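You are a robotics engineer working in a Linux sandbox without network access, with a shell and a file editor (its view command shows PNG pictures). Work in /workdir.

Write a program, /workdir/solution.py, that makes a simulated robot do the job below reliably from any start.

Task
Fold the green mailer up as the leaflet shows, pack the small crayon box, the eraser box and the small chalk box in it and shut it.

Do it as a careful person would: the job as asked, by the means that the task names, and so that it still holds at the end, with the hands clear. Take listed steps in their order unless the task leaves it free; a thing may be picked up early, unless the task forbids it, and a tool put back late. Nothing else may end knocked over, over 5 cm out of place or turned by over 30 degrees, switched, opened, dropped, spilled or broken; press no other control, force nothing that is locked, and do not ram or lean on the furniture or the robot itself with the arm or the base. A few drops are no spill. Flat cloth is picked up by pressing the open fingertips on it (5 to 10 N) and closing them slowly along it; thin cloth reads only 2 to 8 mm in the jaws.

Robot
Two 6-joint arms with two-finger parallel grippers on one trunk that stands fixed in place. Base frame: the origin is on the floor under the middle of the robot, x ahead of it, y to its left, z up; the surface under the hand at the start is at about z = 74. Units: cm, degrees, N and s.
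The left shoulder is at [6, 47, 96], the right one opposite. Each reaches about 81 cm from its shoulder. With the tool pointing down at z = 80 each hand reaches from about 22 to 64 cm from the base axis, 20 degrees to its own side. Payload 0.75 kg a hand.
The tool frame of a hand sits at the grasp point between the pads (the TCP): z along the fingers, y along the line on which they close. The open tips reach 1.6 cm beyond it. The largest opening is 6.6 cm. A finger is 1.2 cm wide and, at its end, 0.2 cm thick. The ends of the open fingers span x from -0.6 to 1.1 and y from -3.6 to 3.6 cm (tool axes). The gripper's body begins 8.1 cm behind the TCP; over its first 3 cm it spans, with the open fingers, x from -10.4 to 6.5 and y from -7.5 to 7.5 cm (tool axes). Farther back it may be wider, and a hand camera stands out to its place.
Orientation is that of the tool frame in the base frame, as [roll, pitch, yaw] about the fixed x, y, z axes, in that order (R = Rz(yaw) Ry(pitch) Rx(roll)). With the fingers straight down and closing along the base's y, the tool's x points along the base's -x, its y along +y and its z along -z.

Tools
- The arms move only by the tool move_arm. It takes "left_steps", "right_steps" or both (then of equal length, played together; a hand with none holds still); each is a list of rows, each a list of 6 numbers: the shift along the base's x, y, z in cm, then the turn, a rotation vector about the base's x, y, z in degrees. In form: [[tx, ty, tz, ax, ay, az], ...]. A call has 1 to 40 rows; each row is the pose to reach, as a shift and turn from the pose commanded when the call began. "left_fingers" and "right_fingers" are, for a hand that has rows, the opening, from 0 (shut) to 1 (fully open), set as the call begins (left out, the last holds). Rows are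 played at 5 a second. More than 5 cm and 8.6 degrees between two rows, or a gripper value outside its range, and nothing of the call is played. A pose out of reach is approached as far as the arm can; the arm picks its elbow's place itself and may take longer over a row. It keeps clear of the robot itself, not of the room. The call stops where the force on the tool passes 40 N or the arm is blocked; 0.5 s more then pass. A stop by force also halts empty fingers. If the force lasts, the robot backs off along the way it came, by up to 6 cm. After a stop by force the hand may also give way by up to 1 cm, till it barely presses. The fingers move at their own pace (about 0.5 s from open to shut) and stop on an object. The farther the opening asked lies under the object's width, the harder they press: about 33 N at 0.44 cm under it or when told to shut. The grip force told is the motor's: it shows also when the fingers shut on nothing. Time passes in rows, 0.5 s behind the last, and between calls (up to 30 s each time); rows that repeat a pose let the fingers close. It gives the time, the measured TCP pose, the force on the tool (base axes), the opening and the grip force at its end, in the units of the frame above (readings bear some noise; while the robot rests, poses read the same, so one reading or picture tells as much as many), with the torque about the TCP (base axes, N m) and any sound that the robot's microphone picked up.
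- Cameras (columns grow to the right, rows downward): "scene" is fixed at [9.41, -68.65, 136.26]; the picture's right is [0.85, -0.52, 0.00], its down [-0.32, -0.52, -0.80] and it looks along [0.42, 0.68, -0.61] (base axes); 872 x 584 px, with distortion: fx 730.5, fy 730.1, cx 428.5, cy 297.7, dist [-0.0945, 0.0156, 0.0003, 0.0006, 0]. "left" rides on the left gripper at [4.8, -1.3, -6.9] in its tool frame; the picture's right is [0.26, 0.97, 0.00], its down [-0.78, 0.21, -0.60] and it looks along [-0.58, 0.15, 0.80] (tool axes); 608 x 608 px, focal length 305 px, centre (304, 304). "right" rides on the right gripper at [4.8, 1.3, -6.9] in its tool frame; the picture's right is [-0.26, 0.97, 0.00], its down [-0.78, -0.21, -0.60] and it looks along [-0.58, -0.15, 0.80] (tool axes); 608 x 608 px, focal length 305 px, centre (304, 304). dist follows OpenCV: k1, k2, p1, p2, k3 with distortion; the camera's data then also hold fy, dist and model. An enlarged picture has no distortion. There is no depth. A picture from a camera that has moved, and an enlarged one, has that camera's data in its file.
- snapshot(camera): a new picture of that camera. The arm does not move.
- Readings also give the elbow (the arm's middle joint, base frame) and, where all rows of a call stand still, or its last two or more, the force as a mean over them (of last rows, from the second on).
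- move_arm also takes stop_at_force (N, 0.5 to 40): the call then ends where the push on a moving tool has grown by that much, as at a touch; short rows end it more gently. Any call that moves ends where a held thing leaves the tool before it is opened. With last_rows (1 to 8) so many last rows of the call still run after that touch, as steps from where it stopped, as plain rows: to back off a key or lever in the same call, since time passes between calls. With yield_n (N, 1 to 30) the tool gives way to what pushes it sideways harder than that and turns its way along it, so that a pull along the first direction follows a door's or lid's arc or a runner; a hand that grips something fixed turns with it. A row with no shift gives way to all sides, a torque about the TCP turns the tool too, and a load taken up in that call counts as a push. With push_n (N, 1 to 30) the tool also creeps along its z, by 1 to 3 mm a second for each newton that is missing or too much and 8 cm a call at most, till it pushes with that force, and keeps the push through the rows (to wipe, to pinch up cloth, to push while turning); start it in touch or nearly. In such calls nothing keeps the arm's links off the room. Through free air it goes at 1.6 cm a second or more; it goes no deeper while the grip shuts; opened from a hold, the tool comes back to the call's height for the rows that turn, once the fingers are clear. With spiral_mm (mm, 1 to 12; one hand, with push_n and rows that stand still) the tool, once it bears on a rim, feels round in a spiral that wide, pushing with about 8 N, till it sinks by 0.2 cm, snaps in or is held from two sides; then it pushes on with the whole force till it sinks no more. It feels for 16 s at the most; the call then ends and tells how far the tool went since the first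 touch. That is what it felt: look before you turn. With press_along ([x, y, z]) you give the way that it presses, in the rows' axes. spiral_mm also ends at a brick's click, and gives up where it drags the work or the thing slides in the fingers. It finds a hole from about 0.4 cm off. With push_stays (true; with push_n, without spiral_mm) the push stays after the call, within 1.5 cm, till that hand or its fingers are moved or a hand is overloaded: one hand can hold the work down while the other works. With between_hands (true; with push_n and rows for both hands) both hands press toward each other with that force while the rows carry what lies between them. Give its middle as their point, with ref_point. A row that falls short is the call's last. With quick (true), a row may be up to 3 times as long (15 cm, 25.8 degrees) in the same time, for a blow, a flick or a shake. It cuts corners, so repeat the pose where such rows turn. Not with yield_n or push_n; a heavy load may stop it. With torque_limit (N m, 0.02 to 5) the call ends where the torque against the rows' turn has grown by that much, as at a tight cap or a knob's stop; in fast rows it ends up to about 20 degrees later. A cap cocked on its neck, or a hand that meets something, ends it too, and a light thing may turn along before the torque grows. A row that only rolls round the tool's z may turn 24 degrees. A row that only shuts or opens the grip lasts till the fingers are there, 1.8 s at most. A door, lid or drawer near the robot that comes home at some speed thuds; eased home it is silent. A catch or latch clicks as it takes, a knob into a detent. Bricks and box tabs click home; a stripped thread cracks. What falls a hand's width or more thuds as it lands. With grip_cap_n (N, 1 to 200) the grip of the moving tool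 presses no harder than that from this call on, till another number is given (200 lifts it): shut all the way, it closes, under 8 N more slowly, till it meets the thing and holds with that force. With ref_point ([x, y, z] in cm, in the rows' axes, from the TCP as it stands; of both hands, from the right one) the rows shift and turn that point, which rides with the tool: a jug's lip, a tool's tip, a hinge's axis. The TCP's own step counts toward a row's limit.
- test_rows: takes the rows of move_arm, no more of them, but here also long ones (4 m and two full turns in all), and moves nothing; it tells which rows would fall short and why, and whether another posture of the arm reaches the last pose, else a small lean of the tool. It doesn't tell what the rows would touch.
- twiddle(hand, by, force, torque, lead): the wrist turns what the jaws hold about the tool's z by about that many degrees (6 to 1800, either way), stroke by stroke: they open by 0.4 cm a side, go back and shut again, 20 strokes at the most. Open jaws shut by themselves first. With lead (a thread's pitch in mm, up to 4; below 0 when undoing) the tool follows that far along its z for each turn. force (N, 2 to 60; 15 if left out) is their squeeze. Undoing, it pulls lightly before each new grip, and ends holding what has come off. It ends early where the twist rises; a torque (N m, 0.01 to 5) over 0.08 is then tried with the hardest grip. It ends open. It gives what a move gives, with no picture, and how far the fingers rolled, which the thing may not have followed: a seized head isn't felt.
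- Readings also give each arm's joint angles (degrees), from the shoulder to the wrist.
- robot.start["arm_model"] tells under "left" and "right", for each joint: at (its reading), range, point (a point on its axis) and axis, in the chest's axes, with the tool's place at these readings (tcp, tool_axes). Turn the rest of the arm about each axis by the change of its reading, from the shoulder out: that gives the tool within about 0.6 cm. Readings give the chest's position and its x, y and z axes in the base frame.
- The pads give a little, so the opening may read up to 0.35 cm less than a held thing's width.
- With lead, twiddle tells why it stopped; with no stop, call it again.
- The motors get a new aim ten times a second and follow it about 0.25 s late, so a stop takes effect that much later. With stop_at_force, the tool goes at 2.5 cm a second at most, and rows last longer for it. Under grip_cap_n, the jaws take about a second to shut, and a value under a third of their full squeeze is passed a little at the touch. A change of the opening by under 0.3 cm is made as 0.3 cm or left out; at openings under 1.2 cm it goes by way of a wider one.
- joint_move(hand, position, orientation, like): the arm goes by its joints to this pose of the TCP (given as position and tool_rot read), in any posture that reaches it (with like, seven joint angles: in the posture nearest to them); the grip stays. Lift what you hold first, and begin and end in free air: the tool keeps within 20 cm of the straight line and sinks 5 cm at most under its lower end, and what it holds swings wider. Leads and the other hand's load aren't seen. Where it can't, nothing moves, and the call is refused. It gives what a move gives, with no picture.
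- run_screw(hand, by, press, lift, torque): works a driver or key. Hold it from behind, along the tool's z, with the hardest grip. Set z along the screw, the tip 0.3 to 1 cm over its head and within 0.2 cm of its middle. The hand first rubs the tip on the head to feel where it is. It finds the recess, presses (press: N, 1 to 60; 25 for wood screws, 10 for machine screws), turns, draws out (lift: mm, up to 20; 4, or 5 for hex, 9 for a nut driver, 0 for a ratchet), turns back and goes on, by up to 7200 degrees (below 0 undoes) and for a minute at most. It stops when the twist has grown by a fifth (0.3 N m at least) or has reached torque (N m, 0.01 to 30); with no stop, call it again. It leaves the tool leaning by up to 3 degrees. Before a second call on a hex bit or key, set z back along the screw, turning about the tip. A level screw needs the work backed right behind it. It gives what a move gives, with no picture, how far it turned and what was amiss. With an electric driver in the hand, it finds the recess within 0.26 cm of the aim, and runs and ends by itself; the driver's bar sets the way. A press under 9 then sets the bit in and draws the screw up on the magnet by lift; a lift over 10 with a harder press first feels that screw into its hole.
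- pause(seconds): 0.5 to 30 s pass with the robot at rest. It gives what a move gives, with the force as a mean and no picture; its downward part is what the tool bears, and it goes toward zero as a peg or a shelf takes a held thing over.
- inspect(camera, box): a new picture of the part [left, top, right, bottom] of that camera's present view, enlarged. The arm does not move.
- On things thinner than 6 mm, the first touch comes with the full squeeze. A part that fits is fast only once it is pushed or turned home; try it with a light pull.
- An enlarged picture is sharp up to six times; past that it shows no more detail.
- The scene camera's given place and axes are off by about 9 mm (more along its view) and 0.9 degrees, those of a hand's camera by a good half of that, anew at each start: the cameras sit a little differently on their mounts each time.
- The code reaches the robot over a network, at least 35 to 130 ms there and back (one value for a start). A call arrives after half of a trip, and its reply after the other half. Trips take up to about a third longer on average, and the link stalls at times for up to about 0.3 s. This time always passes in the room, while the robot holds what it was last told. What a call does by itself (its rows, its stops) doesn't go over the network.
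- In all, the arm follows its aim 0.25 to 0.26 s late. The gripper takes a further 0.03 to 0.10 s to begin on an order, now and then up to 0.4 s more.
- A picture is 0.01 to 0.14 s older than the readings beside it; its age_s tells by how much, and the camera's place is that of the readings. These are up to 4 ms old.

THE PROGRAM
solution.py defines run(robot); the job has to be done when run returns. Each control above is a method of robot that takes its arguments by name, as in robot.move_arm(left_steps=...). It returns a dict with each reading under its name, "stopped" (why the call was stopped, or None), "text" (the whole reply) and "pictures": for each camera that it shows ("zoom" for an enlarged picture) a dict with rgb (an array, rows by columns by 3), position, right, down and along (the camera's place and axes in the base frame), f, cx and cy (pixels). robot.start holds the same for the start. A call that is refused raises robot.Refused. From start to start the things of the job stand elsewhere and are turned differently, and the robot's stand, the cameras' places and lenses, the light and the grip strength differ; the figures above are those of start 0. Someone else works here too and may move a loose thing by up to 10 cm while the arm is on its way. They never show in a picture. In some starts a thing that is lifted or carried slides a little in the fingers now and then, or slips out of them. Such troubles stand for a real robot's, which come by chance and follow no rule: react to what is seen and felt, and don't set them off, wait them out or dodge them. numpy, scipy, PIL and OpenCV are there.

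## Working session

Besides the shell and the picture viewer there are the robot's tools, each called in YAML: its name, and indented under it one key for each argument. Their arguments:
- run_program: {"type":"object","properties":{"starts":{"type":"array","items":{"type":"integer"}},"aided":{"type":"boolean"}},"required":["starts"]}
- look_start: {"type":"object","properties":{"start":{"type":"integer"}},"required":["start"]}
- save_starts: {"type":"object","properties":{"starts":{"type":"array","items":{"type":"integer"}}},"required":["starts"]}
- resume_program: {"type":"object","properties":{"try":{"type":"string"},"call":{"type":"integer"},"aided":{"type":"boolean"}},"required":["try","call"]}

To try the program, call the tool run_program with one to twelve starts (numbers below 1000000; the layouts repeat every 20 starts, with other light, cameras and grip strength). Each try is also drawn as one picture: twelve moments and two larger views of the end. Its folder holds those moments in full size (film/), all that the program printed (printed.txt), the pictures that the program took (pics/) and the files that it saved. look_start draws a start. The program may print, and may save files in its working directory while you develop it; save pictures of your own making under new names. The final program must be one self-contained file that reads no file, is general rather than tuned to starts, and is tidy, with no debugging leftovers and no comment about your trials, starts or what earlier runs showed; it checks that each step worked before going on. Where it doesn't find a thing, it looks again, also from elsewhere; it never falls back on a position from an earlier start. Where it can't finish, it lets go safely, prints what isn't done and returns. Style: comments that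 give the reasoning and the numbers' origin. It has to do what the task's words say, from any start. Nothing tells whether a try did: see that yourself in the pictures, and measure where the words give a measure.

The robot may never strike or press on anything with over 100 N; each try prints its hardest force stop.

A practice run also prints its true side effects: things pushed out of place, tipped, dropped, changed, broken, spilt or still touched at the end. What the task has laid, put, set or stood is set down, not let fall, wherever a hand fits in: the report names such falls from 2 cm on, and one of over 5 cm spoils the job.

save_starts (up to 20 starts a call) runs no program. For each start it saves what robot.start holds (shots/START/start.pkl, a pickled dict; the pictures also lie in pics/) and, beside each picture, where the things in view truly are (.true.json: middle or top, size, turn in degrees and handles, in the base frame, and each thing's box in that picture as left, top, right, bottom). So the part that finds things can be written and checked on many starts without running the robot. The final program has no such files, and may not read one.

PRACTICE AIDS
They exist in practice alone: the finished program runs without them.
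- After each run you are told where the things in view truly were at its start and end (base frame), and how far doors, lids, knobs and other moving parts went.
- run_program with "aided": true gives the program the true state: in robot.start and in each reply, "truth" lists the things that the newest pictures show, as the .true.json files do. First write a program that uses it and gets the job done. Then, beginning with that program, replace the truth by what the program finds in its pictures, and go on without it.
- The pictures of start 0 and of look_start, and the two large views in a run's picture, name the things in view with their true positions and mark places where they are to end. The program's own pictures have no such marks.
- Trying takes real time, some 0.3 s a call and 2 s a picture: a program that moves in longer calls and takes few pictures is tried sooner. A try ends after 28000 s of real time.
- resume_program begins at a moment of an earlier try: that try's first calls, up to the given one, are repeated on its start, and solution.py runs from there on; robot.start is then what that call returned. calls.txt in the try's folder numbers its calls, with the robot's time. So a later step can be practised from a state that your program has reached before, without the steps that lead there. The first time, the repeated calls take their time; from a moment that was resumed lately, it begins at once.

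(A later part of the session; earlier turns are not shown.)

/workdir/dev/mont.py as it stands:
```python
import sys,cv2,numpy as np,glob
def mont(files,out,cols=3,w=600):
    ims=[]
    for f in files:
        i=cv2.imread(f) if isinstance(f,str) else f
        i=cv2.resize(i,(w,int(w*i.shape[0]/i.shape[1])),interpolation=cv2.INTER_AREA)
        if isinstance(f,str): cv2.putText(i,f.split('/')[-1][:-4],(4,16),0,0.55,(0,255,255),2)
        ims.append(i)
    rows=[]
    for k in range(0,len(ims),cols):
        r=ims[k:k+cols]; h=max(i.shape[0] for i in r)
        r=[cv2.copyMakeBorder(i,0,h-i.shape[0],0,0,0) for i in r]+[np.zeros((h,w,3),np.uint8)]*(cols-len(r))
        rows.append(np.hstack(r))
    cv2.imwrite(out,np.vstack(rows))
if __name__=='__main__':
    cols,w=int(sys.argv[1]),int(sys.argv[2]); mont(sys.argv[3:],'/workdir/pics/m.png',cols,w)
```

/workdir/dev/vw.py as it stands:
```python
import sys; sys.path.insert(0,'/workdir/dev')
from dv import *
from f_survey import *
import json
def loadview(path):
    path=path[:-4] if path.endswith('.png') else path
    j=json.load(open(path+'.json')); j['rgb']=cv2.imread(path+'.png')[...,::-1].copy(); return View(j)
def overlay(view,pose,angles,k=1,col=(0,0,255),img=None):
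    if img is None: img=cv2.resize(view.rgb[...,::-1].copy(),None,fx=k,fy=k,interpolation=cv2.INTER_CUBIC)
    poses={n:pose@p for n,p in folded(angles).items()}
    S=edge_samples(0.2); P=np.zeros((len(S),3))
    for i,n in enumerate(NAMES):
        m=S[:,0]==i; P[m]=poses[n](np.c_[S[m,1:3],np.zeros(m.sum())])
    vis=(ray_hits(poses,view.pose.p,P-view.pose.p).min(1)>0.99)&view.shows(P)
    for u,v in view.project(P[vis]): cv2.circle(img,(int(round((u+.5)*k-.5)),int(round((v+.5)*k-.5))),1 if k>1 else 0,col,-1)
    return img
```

```bash
cd /workdir; cat src/d_hands.py src/e_rig.py src/g_work.py
```

```text
from c_vision import *

# ----------------------------------------------------------------------------------------------
# The hands: where they truly are, and how to get them where they should be
# ----------------------------------------------------------------------------------------------
# All planning is done for the "tip" pose: the tool's axes, with the origin in the middle between
# the very ends of the fingers.

NOMINAL_TIP = Pose((0.35, 0, 1.7))

# Standard deviations of what differs anew at each start: joint zeros (degrees), the arm's foot and
# the camera's mount (cm, degrees).
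ERROR_SPREAD = np.r_[[1.0, 1.0, 1.0, 2.5, 2.5, 3.0], [0.6] * 3, [0.4] * 3, [0.6] * 3, [0.6] * 3]


def give(side, q):
    """How far each joint sags under the arm's weight, and how far friction makes it trail its command
    (degrees; fitted to commands and readings). The shoulder's grow with the arm's overhang."""
    overhang = np.linalg.norm((forward(side, q)((0, 0, -11)) - shoulder(side))[:2]) / 50
    return vec(0, 1.4 * overhang, 0.41, 0, 0, 0), vec(0.34, 0.06 + 0.7 * overhang, 0.46, 0.13, 0.1, 0.32)


class Hand:
    """Commands lead the joints by what they sag and trail. The commanded pose, which the robot doesn't
    tell, and a factor on the friction are learnt from the readings."""

    def __init__(self, side, reply):
        self.side = side
        self.errors = np.zeros(len(ERROR_SPREAD))
        self.take(reply)
        self.mount = self.reading.inv() @ View(reply["pictures"][side]).pose
        self.tip_in_camera = self.mount.inv() @ NOMINAL_TIP
        self.friction = 1.0
        self.doubt = np.diag([0] * 6 + [0.2]) ** 2
        self.halted()

    def take(self, reply):
        roll, pitch, yaw = reply[self.side + "_tool_rot"]
        self.reading = Pose(reply[self.side + "_position"], rz(yaw) @ ry(pitch) @ rx(roll))
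        self.joints = inverse(self.side, self.reading)
        self.opening = reply[self.side + "_grip_width"]
        self.force = vec(*reply.get(self.side + "_mean force", reply[self.side + "_force"]))

    def foot(self, errors):
        at = Pose(shoulder(self.side))
        return at @ nudge(errors[6:12]) @ at.inv()

    def camera_at(self, joints, errors=None):
        e = self.errors if errors is None else errors
        return self.foot(e) @ forward(self.side, joints + e[:6]) @ self.mount @ nudge(e[12:])

    @property
    def tip(self):
        return self.camera_at(self.joints) @ self.tip_in_camera

    def tool_for(self, tip):
        return self.foot(self.errors).inv() @ tip @ (self.mount @ nudge(self.errors[12:]) @ self.tip_in_camera).inv()

    def joints_for(self, tip):
        return inverse(self.side, self.tool_for(tip)) - self.errors[:6]

    def swing(self, start, goal):
        """Waypoints on the way that the joints take by themselves: it turns the wrist the way that it can."""
        a, b = self.joints_for(start), self.joints_for(goal)
        n = 1 + int(np.abs(b - a).max() / 30)
        return [Pose(start.toward(goal, k / n).p, (self.camera_at(a + (b - a) * k / n) @ self.tip_in_camera).R)
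                for k in range(1, n + 1)]

    def reaches(self, tip):
        """Short of the stretched elbow (60.6 cm), of the straight wrist and of the rolls' stops."""
        q = self.joints_for(tip)
        return wrist_distance(self.side, self.tool_for(tip)) < 59 and q[1] < 66 and 12 < q[4] < 122 and max(abs(q[3]), abs(q[5])) < 170

    def rows(self, tips):
        """The rows of a call that takes the tip through `tips`, which count as commanded from now on."""
        before, first, rows = self.joints_for(self.aim), self.command, []
        for tip in tips:
            q = self.joints_for(tip)
            sag, play = give(self.side, q)
            self.lead = np.clip(self.lead + (q - before) / 0.08, -1, 1)
            self.command = forward(self.side, q - sag + self.lead * play * self.friction)
            rows.append([*map(float, self.command.p - first.p), *map(float, rotvec(self.command.R @ first.R.T))])
            before = q
        way = vec(1, 0.3) @ self.aim.gap(tips[-1])
        self.doubt += np.diag(vec(1, 1, 1.5, 2, 2, 2, 0.2) * (0.025 + 0.002 * way)) ** 2
        self.aim = tips[-1]
        return rows

    def learn(self):
        """At rest in free air: a Kalman step on how far the reading is from the expected one."""
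        def apart(a, b):
            return np.r_[a.p - b.p, rotvec(b.R.T @ a.R)]

        q = self.joints_for(self.aim)
        sag, play = give(self.side, q)
        expected = forward(self.side, q)
        H = np.c_[np.eye(6), apart(forward(self.side, q - np.trunc(self.lead) * play), expected)]
        gain = self.doubt @ H.T @ np.linalg.inv(H @ self.doubt @ H.T + np.diag([0.07] * 3 + [0.25] * 3) ** 2)
        x = gain @ apart(self.reading, expected)
        self.doubt -= gain @ H @ self.doubt
        self.command = Pose(self.command.p + x[:3], self.command.R @ rot(x[3:6]))
        self.friction = np.clip(self.friction + x[6], 0.5, 1.6)
        self.aim = self.tip

    def halted(self):
        """After a stop the command is anchored anew, about where the hand has got to."""
        self.command, self.aim, self.lead = self.reading, self.tip, np.zeros(6)
        self.doubt += np.diag([0.7] * 3 + [1.0] * 3 + [0]) ** 2


def calibrate(hands, sightings, blank):
    """Least squares for both arms' errors and the blank's pose. A sighting is (side, joint readings,
    the camera's pose over the blank as the picture gives it, weights of that pose)."""
    n = len(ERROR_SPREAD)
    sides = list(hands)

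    def split(x):
        return {s: x[3 + i * n:3 + (i + 1) * n] for i, s in enumerate(sides)}

    def misfit(x):
        errors, over = split(x), on_table(*x[:3]).inv()
        out = [e / ERROR_SPREAD for e in errors.values()]
        for side, joints, seen, weights in sightings:
            camera = over @ hands[side].camera_at(joints, errors[side])
            out.append(weights @ np.r_[camera.p - seen.p, rotvec(camera.R @ seen.R.T)])
        return np.concatenate(out)

    start = np.r_[blank.p[:2], blank.yaw, np.concatenate([hands[s].errors for s in sides])]
    result = least_squares(misfit, start, loss="soft_l1", f_scale=2.0, max_nfev=25)
    for side, errors in split(result.x).items():
        hands[side].errors = errors
    return on_table(*result.x[:3]), result.fun[2 * n:].reshape(-1, 6)
from d_hands import *

# ----------------------------------------------------------------------------------------------
# Moving and looking
# ----------------------------------------------------------------------------------------------


class Trouble(Exception):
    """A step did not work."""


def attitude(along, camera_side):
    """Tool axes with the fingers pointing `along` and the hand's camera toward `camera_side`."""
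    z = unit(along)
    x = unit(np.asarray(camera_side, float) - z * (z @ np.asarray(camera_side, float)))
    return np.c_[x, np.cross(z, x), z]


def strides(length, step, first, last):
    """Shares of a leg done after each row. A path ends slowly, or the joints would coast on."""
    for n in range(1, 1000):
        k = np.arange(n)
        d = np.min([np.full(n, step), 1.2 + 1.2 * k if first else k + step, 0.35 + 0.7 * k[::-1] if last else k + step], 0)
        if d.sum() >= length:
            return np.cumsum(d) / d.sum()


class Rig:
    def __init__(self, robot):
        self.robot = robot
        self.hands = {side: Hand(side, robot.start) for side in SIDE}

    def call(self, name, **arguments):
        reply = getattr(self.robot, name)(**arguments)
        if "left_position" in reply:
            for hand in self.hands.values():
                hand.take(reply)
        return reply

    def move(self, paths, fingers=None, step=4.0, free=False, rest=0, **options):
        """Takes the hands' tips through their waypoints ({side: [poses]}, equally many) at `step` cm a
        row, then lets `rest` rows pass. `free` says that they end touching nothing. False if stopped."""
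        self.robot.save()
        paths = {s: [self.hands[s].aim] + (p if isinstance(p, list) else [p]) for s, p in paths.items()}
        tips = {s: [] for s in paths}
        legs = len(next(iter(paths.values()))) - 1
        for k in range(legs):
            # A row may go 5 cm or turn 8.6 degrees.
            length = np.max([p[k].gap(p[k + 1]) * vec(1, 5 / 8.6) for p in paths.values()])
            for s, p in paths.items():
                tips[s] += [p[k].toward(p[k + 1], t) for t in strides(length, step, k == 0, k == legs - 1)]
        tips = {s: t + t[-1:] * rest for s, t in tips.items()}
        grips = {s + "_fingers": float(np.clip(w / FULL_OPENING, 0, 1)) for s, w in (fingers or {}).items()}
        for i in range(0, len(next(iter(tips.values()))), 40):
            rows = {s + "_steps": self.hands[s].rows(t[i:i + 40]) for s, t in tips.items()}
            reply = self.call("move_arm", **rows, **grips, **options)
            if reply["stopped"] or "out of reach" in reply["text"]:
                for s in SIDE if reply["stopped"] else paths:
                    self.hands[s].halted()
                return False
        for s in paths if free is True else free or ():
            self.hands[s].learn()
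        return True

    def settle(self, goals, within=0.08, **options):
        """Moves in free air, and corrects till the readings put each tip that near its goal."""
        for _ in range(4):
            if not self.move(goals, free=True, **options):
                return False
            goals = {s: p[-1] if isinstance(p, list) else p for s, p in goals.items()}
            goals = {s: p for s, p in goals.items() if self.hands[s].tip.gap(p)[0] > within}
            options = {}
            if not goals:
                break
        return True

    def view(self, camera):
        view = View(self.call("snapshot", camera=camera)["pictures"][camera])
        if camera in self.hands:
            hand = self.hands[camera]
            view.pose = hand.camera_at(hand.joints)
        return view
from f_survey import *

# ----------------------------------------------------------------------------------------------
# Working on the mailer: all poses from here on are in the mailer's axes
# ----------------------------------------------------------------------------------------------

# Fingers straight down, named by the side that the hand's camera is on.
CAM_LEFT, CAM_FRONT, CAM_RIGHT, CAM_BACK = (rz(a) @ DOWN for a in (0, 90, 180, -90))


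def finger_at(point, R, opening, outward):
    """Tip pose that puts the inner edge of one fingertip on `point`: that of the finger on the `outward` side."""
    y = R[:, 1] * np.sign(R[:, 1] @ np.asarray(outward, float))
    return Pose(np.asarray(point, float) - y * opening / 2, R)


def swung(name, angle):
    """The pose of a panel that is turned on its crease, all others lying flat."""
    return folded({name: angle})[name]


class Work(Rig):
    def __init__(self, robot):
        super().__init__(robot)
        self.box, self.angles = None, {}

    def go(self, paths, fingers=None, **options):
        paths = {s: [self.box @ p for p in (path if isinstance(path, list) else [path])] for s, path in paths.items()}
        return self.move(paths, fingers, **options)

    def swing(self, side, start, goal):
        return [self.box.inv() @ p for p in self.hands[side].swing(self.box @ start, self.box @ goal)]

    def via(self, side, home, goal):
        """Waypoints to `goal` that do all turning at the place `home`."""
        start = Pose(home, self.at(side).R)
        return [start] + self.swing(side, start, Pose(home, goal.R)) + [goal]

    def at(self, side):
        return self.box.inv() @ self.hands[side].aim

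    def look(self, cameras, creases=None, doubt=(0.6, 2.0)):
        views = [self.view(c) for c in cameras]
        fit = Fit(views, self.box, self.angles, (doubt[0], doubt[0], 0.01, 0.01, 0.01, doubt[1]), (0.1, 0.2), creases)
        log("look", fit.support, fit.expected, "moved", self.box.inv()(fit.pose.p)[:2], wrap(fit.pose.yaw - self.box.yaw), "to", fit.pose.p[:2], fit.pose.yaw,
            {n: (round(fit.angles[n]), round(s, 1)) for n, s in fit.crease_sd.items()})
        self.box, self.angles = on_table(*fit.pose.p[:2], fit.pose.yaw), fit.angles
        return fit
```

```bash
cd /workdir; cat src/c_vision.py src/f_survey.py
```

```text
from b_mailer import *

# ----------------------------------------------------------------------------------------------
# Pictures
# ----------------------------------------------------------------------------------------------


class View:
    """A picture with its camera's pose (x right, y down, z ahead)."""

    def __init__(self, picture):
        u, _, v = np.linalg.svd(np.array([picture["right"], picture["down"], picture["along"]], float).T)
        self.pose = Pose(picture["position"], u @ v)
        self.f = vec(picture["f"], picture.get("fy", picture["f"]))
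        self.centre = vec(picture["cx"], picture["cy"]) - 0.5
        self.dist = picture.get("dist")
        self.rgb = np.asarray(picture["rgb"])
        # The log ratio of green to the larger other colour is about 0.4 on the card and about 0 on
        # the table in any light; the 12 grey levels keep the grain of dark parts out of it.
        soft = cv2.GaussianBlur(self.rgb.astype(np.float32), (0, 0), 0.7)
        self.green = np.log((soft[..., 1] + 12) / (np.maximum(soft[..., 0], soft[..., 2]) + 12))
        self.bright = soft.max(2)
        self.not_green = self.rgb[..., ::2].mean(2, dtype=np.float32)

    def depth(self, points):
        return (points - self.pose.p) @ self.pose.R[:, 2]

    def project(self, points):
        d = (points - self.pose.p) @ self.pose.R
        xy = d[..., :2] / np.maximum(d[..., 2:], 1e-3)
        if self.dist is not None:
            r2 = np.minimum(np.sum(xy * xy, -1, keepdims=True), 1.5)
            xy = xy * (1 + self.dist[0] * r2 + self.dist[1] * r2 * r2)
        return xy * self.f + self.centre

    def shows(self, points, rim=4):
        uv = self.project(points)
        size = vec(*self.rgb.shape[1::-1])
        return (self.depth(points) > 2) & np.all((uv > rim) & (uv < size - 1 - rim), -1)


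def sample(image, uv, outside=0.0):
    return map_coordinates(image, [uv[..., 1], uv[..., 0]], order=1, cval=outside)


def sharpest_rise(image, uv, normal, offset):
    """Sub-pixel place of the rise in `image` within 2.5 px of the offset along the normal."""
    e = np.arange(-2.5, 2.6, 0.5)
    profile = sample(image, uv[:, None] + (offset[:, None] + e)[..., None] * normal[:, None])
    rise = np.maximum(np.diff(profile, axis=1), 0) ** 2 + 1e-6
    return offset + rise @ (e[1:] - 0.25) / rise.sum(1)


def contour(view, poses):
    """Points on the panels' edges as the view sees them: panel, place, pixel, outward normal in the
    picture, and how far along the ray just outside of the edge another panel lies (1 = at the edge)."""
    panel = EDGES[:, 0].astype(int)
    R = np.array([poses[n].R for n in NAMES])[panel]
    P = np.einsum("nij,nj->ni", R[:, :, :2], EDGES[:, 1:3]) + np.array([poses[n].p for n in NAMES])[panel]
    along = np.einsum("nij,nj->ni", R[:, :, :2], EDGES[:, 3:5])
    out = np.cross(along, P - view.pose.p)
    out *= (np.sign(np.sum(out * np.cross(along, R[:, :, 2]), 1)) / np.linalg.norm(out, axis=1))[:, None]
    P = P + R[:, :, 2] * (CARD / 2 * np.sign(np.sum(out * R[:, :, 2], 1)))[:, None]
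    seen = view.shows(P)
    panel, P, along, out = panel[seen], P[seen], along[seen], out[seen]
    uv = view.project(P)
    normal = (view.project(P + 0.01 * along) - uv)[:, ::-1] * [1, -1]
    outward = np.sign(np.sum(normal * (view.project(P + 0.01 * out) - uv), 1))
    normal *= (outward / (np.linalg.norm(normal, axis=1) + 1e-12))[:, None]
    hits = ray_hits(poses, view.pose.p, P + 0.3 * out - view.pose.p)
    hits[np.arange(len(P)), panel] = np.inf
    return panel, P, uv, normal, hits.min(1, initial=np.inf)


def seek_outline(view, uv, normal, reach):
    """Offsets along the normals to where green gives way to something lit that is not green.
    Dark things don't count: they may be a finger in front of the card."""
    step = 0.5 if reach < 8 else 1.0
    s = np.arange(-reach - 4, reach + 4.01, step)
    k = int(3 / step)
    line = uv[:, None] + s[None, :, None] * normal[:, None]
    green, bright = sample(view.green, line), sample(view.bright, line)
    card = np.cumsum(np.clip((green - 0.1) / 0.15, 0, 1), 1)
    behind = np.cumsum(np.clip((0.25 - green) / 0.15, 0, 1) * np.clip((bright - 45) / 25, 0, 1), 1)
    j = np.arange(k, len(s) - k - 1)
    score = np.minimum(card[:, j] - card[:, j - k], behind[:, j + k] - behind[:, j]) / k
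    best = np.argmax(score - 0.3 * np.abs(s[j]) / reach, 1)
    found = score[np.arange(len(uv)), best] > 0.6
    return sharpest_rise(view.not_green, uv, normal, s[j][best] + step / 2), found


class Fit:
    """Draws the model onto the green outline in some views, by Gauss-Newton steps with a narrowing search.
    Unknown are the mailer's pose, a correction of each camera and the named creases; the `doubt`s
    are their standard deviations beforehand (cm, degrees)."""

    def __init__(self, views, pose, angles, doubt, camera_doubt, crease_doubt=None, reaches=(24, 16, 10, 6, 4, 3)):
        self.views, self.pose, self.angles = views, pose, dict(angles)
        self.creases = list(crease_doubt or {})
        spread = np.r_[doubt, np.tile(np.repeat(camera_doubt, 3), len(views)), [crease_doubt[n] for n in self.creases]]
        prior = np.diag(1 / spread ** 2)
        x = np.zeros(len(spread))
        for reach in reaches:
            J, r, self.panel, self.expected = self.measure(reach)
            scale = max(0.7, reach / 5)
            dx = np.zeros(len(x))
            for widen in (3, 2, 1, 1, 1):
                # Neighbouring edge points share their errors, so each counts as twice as noisy.
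                w = 1 / (1 + ((r - J @ dx) / (scale * widen)) ** 2) / (2 * scale) ** 2
                information = (J * w[:, None]).T @ J + prior
                dx = np.linalg.solve(information, J.T @ (w * r) - prior @ x)
            x += dx
            self.apply(dx)
        self.covariance = np.linalg.inv(information)
        self.panel = self.panel[np.abs(r - J @ dx) < 1.5]
        self.support = len(self.panel)
        sd = np.sqrt(np.diag(self.covariance))
        self.pose_sd = sd[:6]
        self.crease_sd = dict(zip(self.creases, sd[len(sd) - len(self.creases):]))

    def measure(self, reach):
        poses = {n: self.pose @ p for n, p in folded(self.angles).items()}
        first_crease = 6 + 6 * len(self.views)
        rows, offsets, panels, expected = [], [], [], 0
        for k, view in enumerate(self.views):
            panel, P, uv, normal, behind = contour(view, poses)
            offset, found = seek_outline(view, uv, normal, reach)
            use = found & np.isinf(behind)
            expected += np.isinf(behind).sum()
            panel, P, uv, normal = panel[use], P[use], uv[use], normal[use]
            G = np.stack([np.sum((view.project(P + 0.01 * e) - uv) * normal, 1) / 0.01 for e in np.eye(3)], 1)
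            J = np.zeros((len(P), first_crease + len(self.creases)))
            J[:, :6] = np.c_[G, np.radians(np.cross(P - self.pose.p, G))]
            J[:, 6 + 6 * k:12 + 6 * k] = -np.c_[G, np.radians(np.cross(P - view.pose.p, G))]
            for i, name in enumerate(self.creases):
                swing = np.cross(poses[name].R @ PANELS[name]["axis"], P - poses[name](PANELS[name]["pivot"]))
                J[:, first_crease + i] = CARRIED[panel, NAMES.index(name)] * np.radians(np.sum(swing * G, 1))
            rows.append(J)
            offsets.append(offset[use])
            panels.append(panel)
        return np.vstack(rows), np.concatenate(offsets), np.concatenate(panels), expected

    def apply(self, dx):
        def moved(pose, d):
            return Pose(pose.p + d[:3], rot(d[3:6]) @ pose.R)

        self.pose = moved(self.pose, dx)
        for k, view in enumerate(self.views):
            view.pose = moved(view.pose, dx[6 + 6 * k:])
        for name, d in zip(self.creases, dx[6 + 6 * len(self.views):]):
            self.angles[name] = self.angles.get(name, 0.0) + d


def on_table(x, y, yaw):
    return Pose((x, y, TABLE + CARD / 2), rz(yaw))


def find_blank(views):
    """Coarse pose of the flat blank and the share of it that was seen: the green of the views, laid on
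    a 0.5 cm map of the table, is matched with the die cut at every 4 degrees."""
    cell, x0, y0, half = 0.5, -15.0, -85.0, 56
    Y, X = np.meshgrid(np.arange(y0, 75, cell), np.arange(x0, 100, cell))
    P = np.stack([X, Y, np.full_like(X, TABLE + CARD)], -1)
    vote, seen = np.zeros(X.shape), np.zeros(X.shape)
    for view in views:
        uv, shown = view.project(P), view.shows(P)
        card = shown & (sample(view.green, uv) > 0.22)
        bare = shown & ~card & (sample(view.bright, uv) > 70)
        vote += 1.0 * card - 1.0 * bare
        seen += card
    vote = np.clip(vote, -1, 1).astype(np.float32)
    best = (-np.inf,)
    for yaw in range(-180, 180, 4):
        shape = np.zeros((2 * half + 1, 2 * half + 1), np.uint8)
        for panel in PANELS.values():
            corners = (panel["outline"] @ rz(yaw)[:2, :2].T / cell + half)[:, ::-1]
            cv2.fillPoly(shape, [np.round(corners * 16).astype(np.int32)], 1, shift=4)
        rim = cv2.dilate(shape, np.ones((9, 9), np.uint8)) - shape
        _, score, _, (j, i) = cv2.minMaxLoc(cv2.matchTemplate(vote, shape - np.float32(0.5) * rim, cv2.TM_CCORR))
        if score > best[0]:
            share = np.mean(seen[i:i + len(shape), j:j + len(shape)][shape > 0] > 0)
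            best = (score, on_table(x0 + (i + half) * cell, y0 + (j + half) * cell, yaw), share)
    return best[1:]


def find_fingertips(views, tip, opening):
    """Corrects `tip`, the fingertips' pose in a hand camera's frame, on the open fingers' outline.
    The fingers are what stays dark in all views while the room behind them changes."""
    view = views[0]
    image = np.max([v.bright for v in views], 0)
    table = np.median(image[:200])
    t = np.linspace(0.15, 0.9, 14)[:, None]
    points, along, middle = [], [], []
    for s in (-1, 1):
        # Outline edges of a finger, triangulated from pictures at several openings: the 1 cm wide
        # end, and the first 2 cm of the inner far edge and of the outer near edge.
        for a, b in (((0.5, 0, 0), (-0.5, 0, 0)), ((-0.5, 0, 0), (-1.28, 0.21, -2)), ((0.46, 0.09, 0), (0.83, 0.94, -2))):
            a, b = ((vec(*c) + [0, opening / 2, 0]) * [1, s, 1] for c in (a, b))
            points.append(a + t * (b - a))
            along.append(np.tile(unit(b - a), (len(t), 1)))
            middle.append(np.tile(vec(0, s * (opening / 2 + 0.3), -1.2), (len(t), 1)))
    points, along, middle = np.vstack(points), np.vstack(along), np.vstack(middle)

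    def pixels(pose, P):
        d = pose(P)
        return d[:, :2] / d[:, 2:] * view.f + view.centre

    x = np.zeros(6)
    for reach in (18, 12, 8, 5, 3):
        pose = tip @ nudge(x)
        uv = pixels(pose, points)
        normal = (pixels(pose, points + 0.01 * along) - uv)[:, ::-1] * [1, -1]
        normal *= (np.sign(np.sum(normal * (uv - pixels(pose, middle)), 1)) / np.linalg.norm(normal, axis=1))[:, None]
        s = np.arange(-reach - 3, reach + 3.1)
        lit = np.clip((sample(image, uv[:, None] + s[None, :, None] * normal[:, None]) / table - 0.4) / 0.3, 0, 1)
        rise = lit[:, 4:] - lit[:, :-4]
        best = np.argmax(rise - 0.3 * np.abs(s[2:-2]) / reach, 1)
        found = rise[np.arange(len(uv)), best] > 0.5
        edge = uv + sharpest_rise(image, uv, normal, s[2:-2][best])[:, None] * normal

        def misfit(x):
            off = np.sum((pixels(tip @ nudge(x), points) - edge) * normal, 1)[found]
            return np.r_[off / max(1.0, reach / 5), x[:3] / 1.0, x[3:] / 0.4]

        result = least_squares(misfit, x, loss="soft_l1")
        x = result.x
    return tip @ nudge(x), np.sum(np.abs(result.fun[:-6]) < 1.5) / len(points)
from e_rig import *

# ----------------------------------------------------------------------------------------------
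# Finding the blank, and learning the arms' errors on it
# ----------------------------------------------------------------------------------------------

FLAT_DOUBT = (2, 2, 0.01, 0.01, 0.01, 3)


def park(side):
    """High up and out of the other arm's way."""
    return Pose((27, 33 * SIDE[side], 102), DOWN)


def survey_poses(hand, centre):
    """Views of the blank that work all three wrist joints: (turn about the vertical, lean toward the
    hand's own side, lean toward the robot, height)."""
    s = SIDE[hand.side]
    for turn, lean, back, height in ((0, 10, 0, 22), (-45, 15, -15, 15), (-90, 30, 0, 14), (-20, 50, -10, 12),
                                     (0, 30, 25, 14), (45, 25, 10, 12), (90, 25, 0, 14), (30, 15, -15, 17)):
        for more in range(0, 40, 3):
            R = rx(-s * min(lean + more, 55)) @ ry(-back) @ rz(s * turn) @ DOWN
            sight = R @ (-0.35, 0, 0.93)
            p = centre + sight / sight[2] * height + (0, 0.4 * s * more, 0)
            pose = Pose((np.clip(p[0], 27, 44), *p[1:]), R)
            if hand.reaches(pose):
                yield pose
                break


def sight_blank(view, blank, doubt):
    """The camera's pose over the blank, and its weights; None if too little of the outline fits."""
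    fit = Fit([view], blank, {}, [1e-3] * 6, doubt, reaches=(48, 32, 24, 16, 10, 6, 4, 3) if doubt[1] > 1 else (16, 10, 6, 4, 3))
    if fit.support < max(60, 0.4 * fit.expected):
        return None
    turn = np.kron(np.eye(2), blank.R.T)
    # What the arm's model leaves unexplained is about 0.05 cm and 0.1 degrees.
    covariance = turn @ fit.covariance[6:12, 6:12] @ turn.T + np.diag([0.05] * 3 + [0.1] * 3) ** 2
    return blank.inv() @ view.pose, np.linalg.inv(np.linalg.cholesky(covariance))


def survey(rig):
    """Returns the blank's pose; the hands then know their errors."""
    rig.move({s: [rig.hands[s].aim.shifted(0, 0, max(0, 100 - rig.hands[s].aim.p[2])), park(s)] for s in SIDE},
             fingers=dict.fromkeys(SIDE, FULL_OPENING), free=True)
    views = [View(p) for p in rig.robot.start["pictures"].values()] + [rig.view("scene")]
    blank, share = find_blank(views)
    if share < 0.5:
        raise Trouble("the flat mailer was not found")
    sightings = []
    for side in ("right", "left"):
        hand, views = rig.hands[side], []
        for pose in list(survey_poses(hand, blank((0, 4, 0)))):
            rig.move({side: pose}, free=True)
            views.append(rig.view(side))
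            known = sum(s[0] == side for s in sightings)
            seen = sight_blank(views[-1], blank, (2, 4) if known < 3 else (0.7, 1))
            if seen:
                sightings.append((side, hand.joints, *seen))
                blank, misfit = calibrate(rig.hands, sightings, blank)
            hand.aim = hand.tip
        hand.tip_in_camera, share = find_fingertips(views, (hand.mount @ nudge(hand.errors[12:])).inv() @ NOMINAL_TIP, hand.opening)
        hand.aim = hand.tip
        log(side, "views", len(views), sum(s[0] == side for s in sightings), "fingers", share, (hand.mount @ nudge(hand.errors[12:]) @ hand.tip_in_camera).p, "errors", hand.errors)
        rig.move({side: park(side)}, free=True)
    log("blank", blank.p, blank.yaw, "misfit", np.sqrt(np.mean(misfit ** 2, 1)))
    return blank
```

```bash
cd /workdir; cat dev/ex.py dev/shape.py dev/dv.py dev/lg; cat solution.py
```

```text
from dv import *
import importlib
for _f in sorted(glob.glob('/workdir/src/[g-z]_*.py')): globals().update({k:v for k,v in vars(importlib.import_module(os.path.basename(_f)[:-3])).items() if not k.startswith('__')})
def begin(robot,run=None,n=0):
    robot=Dev(robot,n); import atexit; atexit.register(robot.save)
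    if run is None:
        rig=Work(robot); Dev.obj=rig; rig.box=survey(rig); robot.save()
    else:
        rig=load(run,n); rig.robot=robot; Dev.obj=rig; rig.__class__=Work
        if not hasattr(rig,'angles'): rig.angles={}
    return rig
def truebox():
    t=tget('green mailer'); return (t['centre'],t['yaw'],t['tilt']) if t else None
def short(n): return n.replace('green mailer ','').replace('left ','L').replace('right ','R').replace(' wall','').replace(' ','_')
def rep(rig,tag,sides=('left','right')):
    s=' | '.join(f"{k[0]} {rig.box.inv()(rig.hands[k].tip.p)} e{rig.box.R.T@(rig.hands[k].tip.p-rig.hands[k].aim.p)} F{(rig.box.R.T@rig.hands[k].force).round(0)} w{rig.hands[k].opening}" for k in sides)
    a=' '.join(f"{short(t['name'])}={t['now']:.0f}" for t in Dev.truth or [] if 'now' in t and abs(t['now'])>0.7)
    log(tag,s,truebox(),a)
def zoom(rig,half=120,at=(0,0,5)):
    if not hasattr(rig,'scene'): rig.scene=rig.call('snapshot',camera='scene')['pictures']['scene']
    v=View(rig.scene); u,w=v.project(rig.box(at)); u=np.clip(u,half*1.5,872-half*1.5); w=np.clip(w,half,584-half)
    rig.call('inspect',camera='scene',box=[int(u-half*1.5),int(w-half),int(u+half*1.5),int(w+half)])
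def ang(name):
    t=tget('green mailer '+name); return t['now'] if t else None
TN={'front':'front wall','back':'back wall','lid':'lid','tuck':'tuck flap'}
for _e,_s in (('L','left'),('R','right')): TN.update({'earF'+_e:_s+' front ear','earB'+_e:_s+' back ear','outer'+_e:_s+' outer wall','top'+_e:_s+' wall top','inner'+_e:_s+' inner wall','wing'+_e:_s+' lid wing'})
def tangs(rig):
    for k,n in TN.items():
        a=ang(n)
        if a is not None: rig.angles[k]=a
def sync(rig,off=(0.3,-0.35)):
    tangs(rig); t=tget('green mailer')
    if t: rig.box=on_table(t['centre'][0]+off[0],t['centre'][1]+off[1],t['yaw'])
def R_(rig,tag,sides='r'):
    ss=[s for s in ('left','right') if s[0] in sides]
    s=' | '.join(f"{k[0]} e{(rig.box.R.T@(rig.hands[k].tip.p-rig.hands[k].aim.p)).round(1)} t{rig.hands[k].tip.gap(rig.hands[k].aim)[1]:.0f} F{(rig.box.R.T@rig.hands[k].force).round(0)} w{rig.hands[k].opening} g{Dev.last[k+'_gripper_force']:.0f}" for k in ss)
    a=' '.join(f"{k}={ang(n):.0f}" for k,n in TN.items() if ang(n) is not None and abs(ang(n))>1.4)
    t=tget('green mailer'); log(tag,s,(*t['centre'],t['yaw'],t['tilt']) if t else None,a)
"""dev: box model of the gripper (tip frame), clearances and drawings"""
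from vw import *
from scipy.spatial import cKDTree
def hexa(x0,y0,z0,x1,y1,z1):
    return np.array([(x,y,z0) for x,y in ((x0[0],y0[0]),(x0[1],y0[0]),(x0[1],y0[1]),(x0[0],y0[1]))]+[(x,y,z1) for x,y in ((x1[0],y1[0]),(x1[1],y1[0]),(x1[1],y1[1]),(x1[0],y1[1]))],float)
def box(x,y,z): return hexa(x,y,z[0],x,y,z[1])
def parts(w,side='right'):
    P={}; c=1.3 if side=='right' else -1.3
    for s in (-1,1):
        P[f'f{s:+d}']=hexa((-.5,.5),(s*w/2,s*(w/2+.15)),0,(-3.2,2.2),(s*(w/2+.75),s*(w/2+3.1)),-7)
        P[f'c{s:+d}']=box((-2.6,2.0),(s*(w/2+.75),s*(w/2+3.3)),(-7,-9.3))
    P['rail']=box((-2.8,2.0),(-7.5,7.5),(-9.3,-11.8))
    P['cam']=box((2,6.1),(c-1.1,c+1.1),(-9.6,-11.7))
    P['motor']=box((-4,1.5),(-2.5,2.5),(-11.8,-15.5))
    P['d405']=np.array([(x,y,z) for y in (-2.2,2.2) for x,z in ((-7.2,-15.9),(-11.9,-13.9),(-11,-11.6),(-4,-13.8))])
    P['wrist']=box((-3.5,2),(-3,3),(-15.5,-23))
    return P
ED=[(0,1),(1,2),(2,3),(3,0),(4,5),(5,6),(6,7),(7,4),(0,4),(1,5),(2,6),(3,7)]
FA=[(0,1,2,3),(4,5,6,7),(0,1,5,4),(1,2,6,5),(2,3,7,6),(3,0,4,7)]
_c={}
def cloud(w,side):
    k=(round(w,1),side)
    if k not in _c:
        out={}
        for n,V in parts(w,side).items():
            pts=[]
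            for a,b,c,d in FA:
                nu=int(max(np.linalg.norm(V[b]-V[a]),np.linalg.norm(V[c]-V[d]))/0.35)+2; nv=int(max(np.linalg.norm(V[d]-V[a]),np.linalg.norm(V[c]-V[b]))/0.35)+2
                u,v=[g.ravel()[:,None] for g in np.meshgrid(np.linspace(0,1,nu),np.linspace(0,1,nv))]
                pts.append((1-v)*((1-u)*V[a]+u*V[b])+v*((1-u)*V[d]+u*V[c]))
            out[n]=np.vstack(pts)
        _c[k]=out
    return _c[k]
def pdist(name,pose,P):
    q=pose.inv()(P); o=PANELS[name]['outline']; d=np.full(len(q),1e3)
    for a,b in zip(o,np.roll(o,-1,0)):
        t=np.clip((q[:,:2]-a)@(b-a)/((b-a)@(b-a)),0,1); d=np.minimum(d,np.linalg.norm(q[:,:2]-a-t[:,None]*(b-a),axis=1))
    d[within(o,q[:,:2])]=0
    return np.hypot(d,q[:,2])-CARD/2
def clear(hands,angles,B=None,under=1.0,skip_tip=1.2):
    """hands: {side:(pose in mailer frame, opening)} -> text of near pairs"""
    poses=folded(angles); out=[]; C={}
    for side,(T,w) in hands.items():
        C[side]={n:T(p[p[:,2]<-skip_tip]) for n,p in cloud(w,side).items()}
        for n,P in C[side].items():
            for name in NAMES:
                if np.abs(poses[name].R[2,2]-1)<1e-3 and abs(poses[name].p[2])<1e-3: continue
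                q=poses[name].inv()(P); o=PANELS[name]['outline']
                m=(np.abs(q[:,2])<under+.2)&np.all(q[:,:2]>o.min(0)-under,1)&np.all(q[:,:2]<o.max(0)+under,1)
                if m.any():
                    d=pdist(name,poses[name],P[m]).min()
                    if d<under: out.append(f'{side[0]}.{n}-{name}:{d:.1f}')
            if n[0]!='f' and P[:,2].min()<under+0.5: out.append(f'{side[0]}.{n}-table:{P[:,2].min():.1f}')
            if B is not None:
                W=B(P); d=np.hypot(np.maximum(W[:,0]-17,0),np.maximum(W[:,2]-83,0)).min()
                if d<under: out.append(f'{side[0]}.{n}-platform:{d:.1f}')
        if B is not None:
            tool=B@T@NOMINAL_TIP.inv(); q=inverse(side,tool); wd=wrist_distance(side,tool)
            if not (wd<58 and q[1]<65 and 18<q[4]<118 and max(abs(q[3]),abs(q[5]))<160): out.append(f'{side[0]} REACH d{wd:.0f} q{q[1:].round()}')
    if len(C)==2:
        a,b=(np.vstack(list(C[s].values()))[::3] for s in ('left','right'))
        d=cKDTree(a).query(b)[0].min()
        if d<4: out.append(f'hands:{d:.1f}')
    return ' '.join(out)
def draw(hands,angles,eye=(30,-50,30),k=11,size=420,at=(0,0,7)):
    z=unit(-vec(*eye)); x=unit(np.cross(z,(0,0,1)) if abs(z[2])<0.99 else vec(1,0,0)); y=np.cross(z,x); M=np.array([x,y,z])
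    pts=[];col=[]
    for n,p in folded(angles).items():
        o=PANELS[n]['outline']; g=np.stack(np.meshgrid(np.arange(o[:,0].min(),o[:,0].max(),.08),np.arange(o[:,1].min(),o[:,1].max(),.08)),-1).reshape(-1,2); g=g[within(o,g)]
        sh=0.55+0.45*abs(p.R[:,2]@unit((.3,-.5,.8))); pts.append(p(np.c_[g,np.zeros(len(g))])); col.append(np.tile(vec(90,200,90)*sh,(len(g),1)))
        e=np.vstack([a+(b-a)*np.linspace(0,1,150)[:,None] for a,b in zip(o,np.roll(o,-1,0))]); pts.append(p(np.c_[e,np.zeros(len(e))])-0.15*z); col.append(np.zeros((len(e),3)))
    for side,(T,w) in hands.items():
        for n,P in cloud(w,side).items():
            pts.append(T(P)); col.append(np.tile((255,150,80) if side=='left' else (80,120,255),(len(P),1)))
        for n,V in parts(w,side).items():
            e=np.vstack([V[a]+(V[b]-V[a])*np.linspace(0,1,120)[:,None] for a,b in ED]); pts.append(T(e)); col.append(np.tile((120,50,0) if side=='left' else (0,0,140),(len(e),1)))
    P=(np.vstack(pts)-at)@M.T; col=np.vstack(col); o=np.argsort(-P[:,2]); uv=(P[o,:2]*k+size/2).astype(int); ok=np.all((uv>=0)&(uv<size),1)
    im=np.full((size,size,3),255,np.uint8); im[uv[ok,1],uv[ok,0]]=col[o][ok]; return im
"""dev harness: logging, state pickles for resume"""
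import sys, pickle, os, builtins, time, glob
import numpy as np
sys.path.insert(0,'/workdir/src')
np.set_printoptions(precision=2,suppress=True,linewidth=220)
_f=None
def log(*a):
    global _f
    if _f is None: _f=open('log.txt','a')
    print(f'[{Dev.n}]',*[f'{x:.2f}' if isinstance(x,(float,np.floating)) else x for x in a],file=_f,flush=True)
builtins.log=log
class Dev:
    n=0; obj=None; truth=None; last=None
    def __init__(s,robot,n=0):
        s._r=robot; s.start=robot.start; s.Refused=robot.Refused; Dev.n=n; Dev.obj=None
        global _f; _f=None
        os.makedirs('st',exist_ok=True); Dev.truth=robot.start.get('truth')
    def save(s):
        if Dev.obj is not None: pickle.dump(Dev.obj,open(f'st/{Dev.n}.pkl','wb'))
    def __reduce__(s): return (type(None),())
    def __getattr__(s,name):
        f=getattr(s._r,name)
        def g(**kw):
            if not os.path.exists(f'st/{Dev.n}.pkl'): s.save()
            r=f(**kw); Dev.n+=1
            if 'truth' in r: Dev.truth=r['truth']
            if 'left_position' in r: Dev.last=r
            if r.get('stopped'): log('STOPPED',r['stopped'])
            for l in r.get('text','').split('\n'):
                if 'out of reach' in l or 'sound' in l or 'heard' in l: log('NOTE',l[:220])
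            with open('texts.txt','a') as t: t.write(f'--- {Dev.n} {name} { {k:v for k,v in kw.items() if "steps" not in k} }\n{r.get("text")}\n')
            return r
        return g
def load(run,n):
    d=glob.glob(f'/workdir/runs/{run}*')[0]
    return pickle.load(open(f'{d}/st/{n}.pkl','rb'))
def tangles():
    return ' '.join(f"{t['name'].replace('green mailer ','').replace('left','L').replace('right','R')}={t['now']}" for t in Dev.truth or [] if 'now' in t)
def tget(name):
    for t in Dev.truth or []:
        if t['name']==name: return t
#!/bin/bash
cd /workdir/runs; d=$(ls -d [0-9]* | tail -1); echo $d; sed 's/  */ /g; s/\[ /[/g; s/ \]/]/g' $d/log.txt | cut -c1-${1:-230}
import sys; sys.path.insert(0,'/workdir/dev')
from ex import *
def earfork(a,e,psi=25,x=11.2,r=2.8,f=1):
    P=folded({'back':a,'earBR':e})['earBR']
    u=vec(cos(psi),sin(psi),0); v=vec(sin(psi),-cos(psi),0)
    return P@Pose((x,5.15+r,0),attitude(-u,f*v))
def run(robot):
    rig=begin(robot,'031',140)
    sync(rig); a=rig.angles['back']=55
    G=lambda a,e: earfork(a,e,47,11.3,3.0,-1)
    pre=G(a,0)@Pose((0,0,-5))
    assert rig.go({'right':rig.via('right',(20,6,10),pre)},free=True); rig.look(['right'],{'back':8,'earBR':10}); R_(rig,'look')
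    assert rig.go({'right':G(a,0)},step=2,free=True)
    rig.go({'right':G(a,0)},fingers={'right':0},rest=3); R_(rig,'grip')
    assert rig.go({'right':[G(90,0),G(120,-10),G(142,-22)]}); R_(rig,'over'); zoom(rig)
    rig.call('pause',seconds=6); R_(rig,'held')
    rig.go({'right':[G(120,-10),G(100,0)]})
    rig.go({'right':[G(100,0),G(83,0),G(83,0)@Pose((0,0,-6))]},fingers={'right':3},step=2,free=True); R_(rig,'out')
    rig.angles['back']=82; sync(rig)
    H=Pose((-14,0,CARD/2),ry(-20)@CAM_RIGHT)
    rig.go({'left':H.shifted(-1,0,8)},fingers={'left':6.6},free=True); rig.look(['left'],{'back':8,'front':8})
    rig.go({'left':H.shifted(0,0,1)},free=True)
    rig.go({'left':H.shifted(0,0,-1.0)},step=1); R_(rig,'hold','l')
    sync(rig)
    lean=ry(40)@CAM_RIGHT
    def push(name,e,yaw):
        s=1 if 'B' in name else -1
        P=folded({**rig.angles,name:e})[name]
        return Pose(P((12.3,s*8.3,-0.5)),rz(yaw)@lean)
    p=push('earBR',-35,0)
    assert rig.go({'right':rig.via('right',(20,4,11),p.shifted(5,0,3))+[p]},fingers={'right':0},free=True); R_(rig,'pre')
    assert rig.go({'right':[push('earBR',e,y) for e,y in ((0,0),(30,0),(60,-10),(90,-25),(115,-35),(138,-45))]},step=1.5); R_(rig,'pushed','lr'); zoom(rig)
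    rig.call('pause',seconds=4)
    rig.go({'right':[push('earBR',e,y) for e,y in ((110,-35),(85,-25),(55,-10))]},step=1.5,free=True); R_(rig,'back','lr')
    p=push('earFR',-35,0)
    rig.go({'right':[rig.at('right').shifted(2,0,5),p.shifted(0,0,5),p]},free=True)
    rig.go({'right':[push('earFR',e,y) for e,y in ((0,0),(30,0),(60,-5),(90,-10),(115,-15),(138,-15))]},step=1.5); R_(rig,'pushed','lr')
    rig.call('pause',seconds=4)
    rig.go({'right':[push('earFR',e,y) for e,y in ((110,-15),(85,-10),(55,-5))]},step=1.5,free=True); R_(rig,'back','lr')
    rig.go({'right':rig.via('right',(19,-2,12),Pose((18.5,-1.5,9),CAM_BACK))},fingers={'right':6.6},free=True)
    log(rig.hands['right'].joints); tangs(rig); rig.look(['right'],{'earBR':10,'earFR':10}); zoom(rig); R_(rig,'end')
```

```bash
cd /workdir; ls runs | tail -5; ls runs/032_start2 runs/032_start2/pics runs/032_start2/film; ls pics | head -80; dev/lg; tail -30 runs/032_start2/calls.txt | cut -c1-200
```

```text
028_start2
029_start2
030_start2
031_start2
032_start2
runs/032_start2:
calls.txt
film
film.png
log.txt
pics
printed.txt
solution.py
st
texts.txt

runs/032_start2/film:
00_381s.png
01_381s.png
02_401s.png
03_401s.png
04_401s.png
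05_424s.png
06_424s.png
07_448s.png
08_448s.png
09_448s.png
10_466s.png
11_466s.png

runs/032_start2/pics:
183_right.json
183_right.png
188_zoom.json
188_zoom.png
193_left.json
193_left.png
199_zoom.json
199_zoom.png
208_right.json
208_right.png
209_zoom.json
209_zoom.png
all_right.png
all_scene.png
m.png
rect.png
032_start2
[142] look 61 265 moved [-0.21 -0.97] -2.52 to [36.52 -14.13] -87.52 {'back': (48, np.float64(0.3)), 'earBR': (-1, np.float64(1.2))}
[142] look r e[0. 0. 0.] t0 F[1. -6. 2.] w2.99 g0 (37.2, -13.9, 74.1, -85.0, 0) earFL=-5 earFR=-5 earBR=3
[144] grip r e[-0. -0. -0.] t0 F[-0. 3. -0.] w0.18 g33 (36.4, -13.6, 74.3, -88.0, 1) back=54 earFL=-5 earFR=-5
[145] over r e[-0. 0.2 0.3] t1 F[1. 1. 3.] w0.2 g33 (35.8, -13.5, 74.4, -88.0, 3) front=85 back=138 earBL=-3 earFR=-5 earBR=-21
[147] held r e[-0.1 0.1 0.2] t1 F[0. 1. 3.] w0.2 g34 (35.7, -13.6, 74.4, -88.0, 2) front=85 back=138 earBL=-6 earFR=-5 earBR=-21
[149] out r e[0. 0. 0.] t0 F[-0. -0. -3.] w2.99 g0 (35.9, -13.6, 74.1, -87.0, 0) earFL=-5 earFR=-5
[151] look 108 135 moved [-0.23 -0.] -0.11 to [36.19 -13.72] -87.11 {'back': (80, np.float64(0.3)), 'front': (88, np.float64(0.4))}
[153] hold l e[0.5 0.2 1.] t1 F[-4. -3. 15.] w6.59 g0 (36.0, -13.9, 74.1, -87.0, 0) earFL=-5
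[154] pre r e[0. 0. 0.] t0 F[0. -3. 2.] w0.0 g26 (36.1, -14.0, 74.2, -87.0, 0) earFL=-5
[155] pushed l e[0.5 0.2 1.] t1 F[-4. -2. 14.] w6.59 g0 | r e[0. -0.1 -0.] t0 F[3. -2. 2.] w0.0 g26 (36.1, -14.0, 74.1, -87.0, 0) back=69 earFL=-5 earFR=-5 earBR=128
[158] back l e[0.5 0.2 1.] t1 F[-4. -2. 14.] w6.59 g0 | r e[0. 0. 0.] t0 F[-0. -4. 1.] w0.0 g25 (36.1, -14.0, 74.2, -87.0, 0) earFL=-5 earFR=-5 earBR=74
[160] pushed l e[0.6 0.4 1.] t2 F[-2. -2. 12.] w6.61 g0 | r e[0.1 -0. -0.1] t0 F[-1. 2. -2.] w0.0 g26 (37.4, -13.7, 74.2, -82.0, 0) front=102 earFL=-5 earFR=5 earBR=74
[162] back l e[0.7 0.4 1.] t2 F[-1. -0. 11.] w6.59 g0 | r e[0. 0. 0.] t0 F[-1. 1. 2.] w0.0 g26 (37.7, -13.7, 74.2, -81.0, 0) front=91 earFL=-5 earFR=6 earBR=74
[163] [25.13 7.61 123.74 2.15 49.36 -157.06]
[164] look 2 106 moved [-0.19 -0.] 0.65 to [36.29 -14.06] -86.35 {'earBR': (0, np.float64(10.0)), 'earFR': (5, np.float64(10.0))}
[165] end r e[0. 0. 0.] t0 F[1. 0. 2.] w6.59 g0 (38.5, -13.4, 74.2, -78.0, 0) front=86 earFL=-5 earFR=5
136 380.7 s move_arm
137 380.9 s inspect
138 386.5 s pause
139 388.9 s move_arm
140 391.8 s move_arm
141 399.6 s move_arm
142 399.7 s snapshot
143 401.4 s move_arm
144 402.8 s move_arm
145 407.3 s move_arm
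146 407.4 s inspect
147 414.0 s pause
148 417.2 s move_arm
149 420.3 s move_arm
150 422.3 s move_arm
151 422.4 s snapshot
152 424.3 s move_arm
153 425.5 s move_arm
154 433.8 s move_arm
155 439.0 s move_arm
156 439.1 s inspect
157 443.8 s pause
158 447.6 s move_arm
159 450.2 s move_arm
160 453.2 s move_arm
161 457.8 s pause
162 460.0 s move_arm
163 465.5 s move_arm
164 465.6 s snapshot
165 465.8 s inspect
```

View /workdir/start0/pics/000_scene.png

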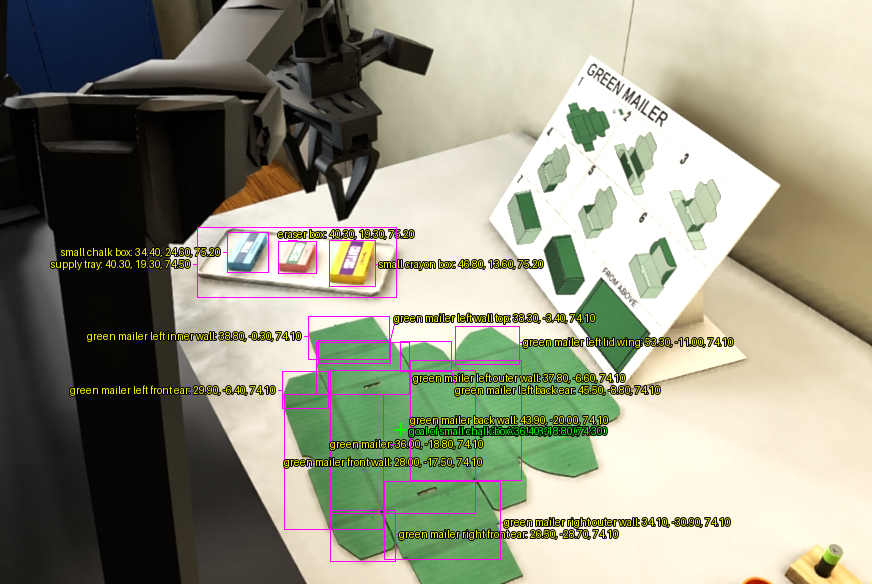

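```bash
cd /workdir; python3 dev/mont.py 2 700 runs/032_start2/pics/199_zoom.png runs/032_start2/pics/209_zoom.png runs/032_start2/pics/193_left.png runs/032_start2/pics/208_right.png; grep -A12 -e '--- 160 ' runs/032_start2/texts.txt | cut -c1-400
```

```text
--- 160 move_arm {}
clock: 453.2
left_position: [35.41, 0.8, 75.7]
left_tool_rot: [178.2, -20.8, -82.5]
left_force: [-1.7, 1.9, 11.6]
left_wrist_torque: [-0.04, 0.22, -0.03]
left_grip_width: 6.61
left_gripper_force: 0.1
left_joint angles: [53.3, 44.7, 0.0, 84.0, 20.2, 35.5, 135.5]
left_elbow: [21.1, 26.7, 113.11]
right_position: [34.09, -22.1, 79.33]
right_tool_rot: [178.8, 40.7, -104.9]
right_force: [2.4, 1.1, -2.4]
```

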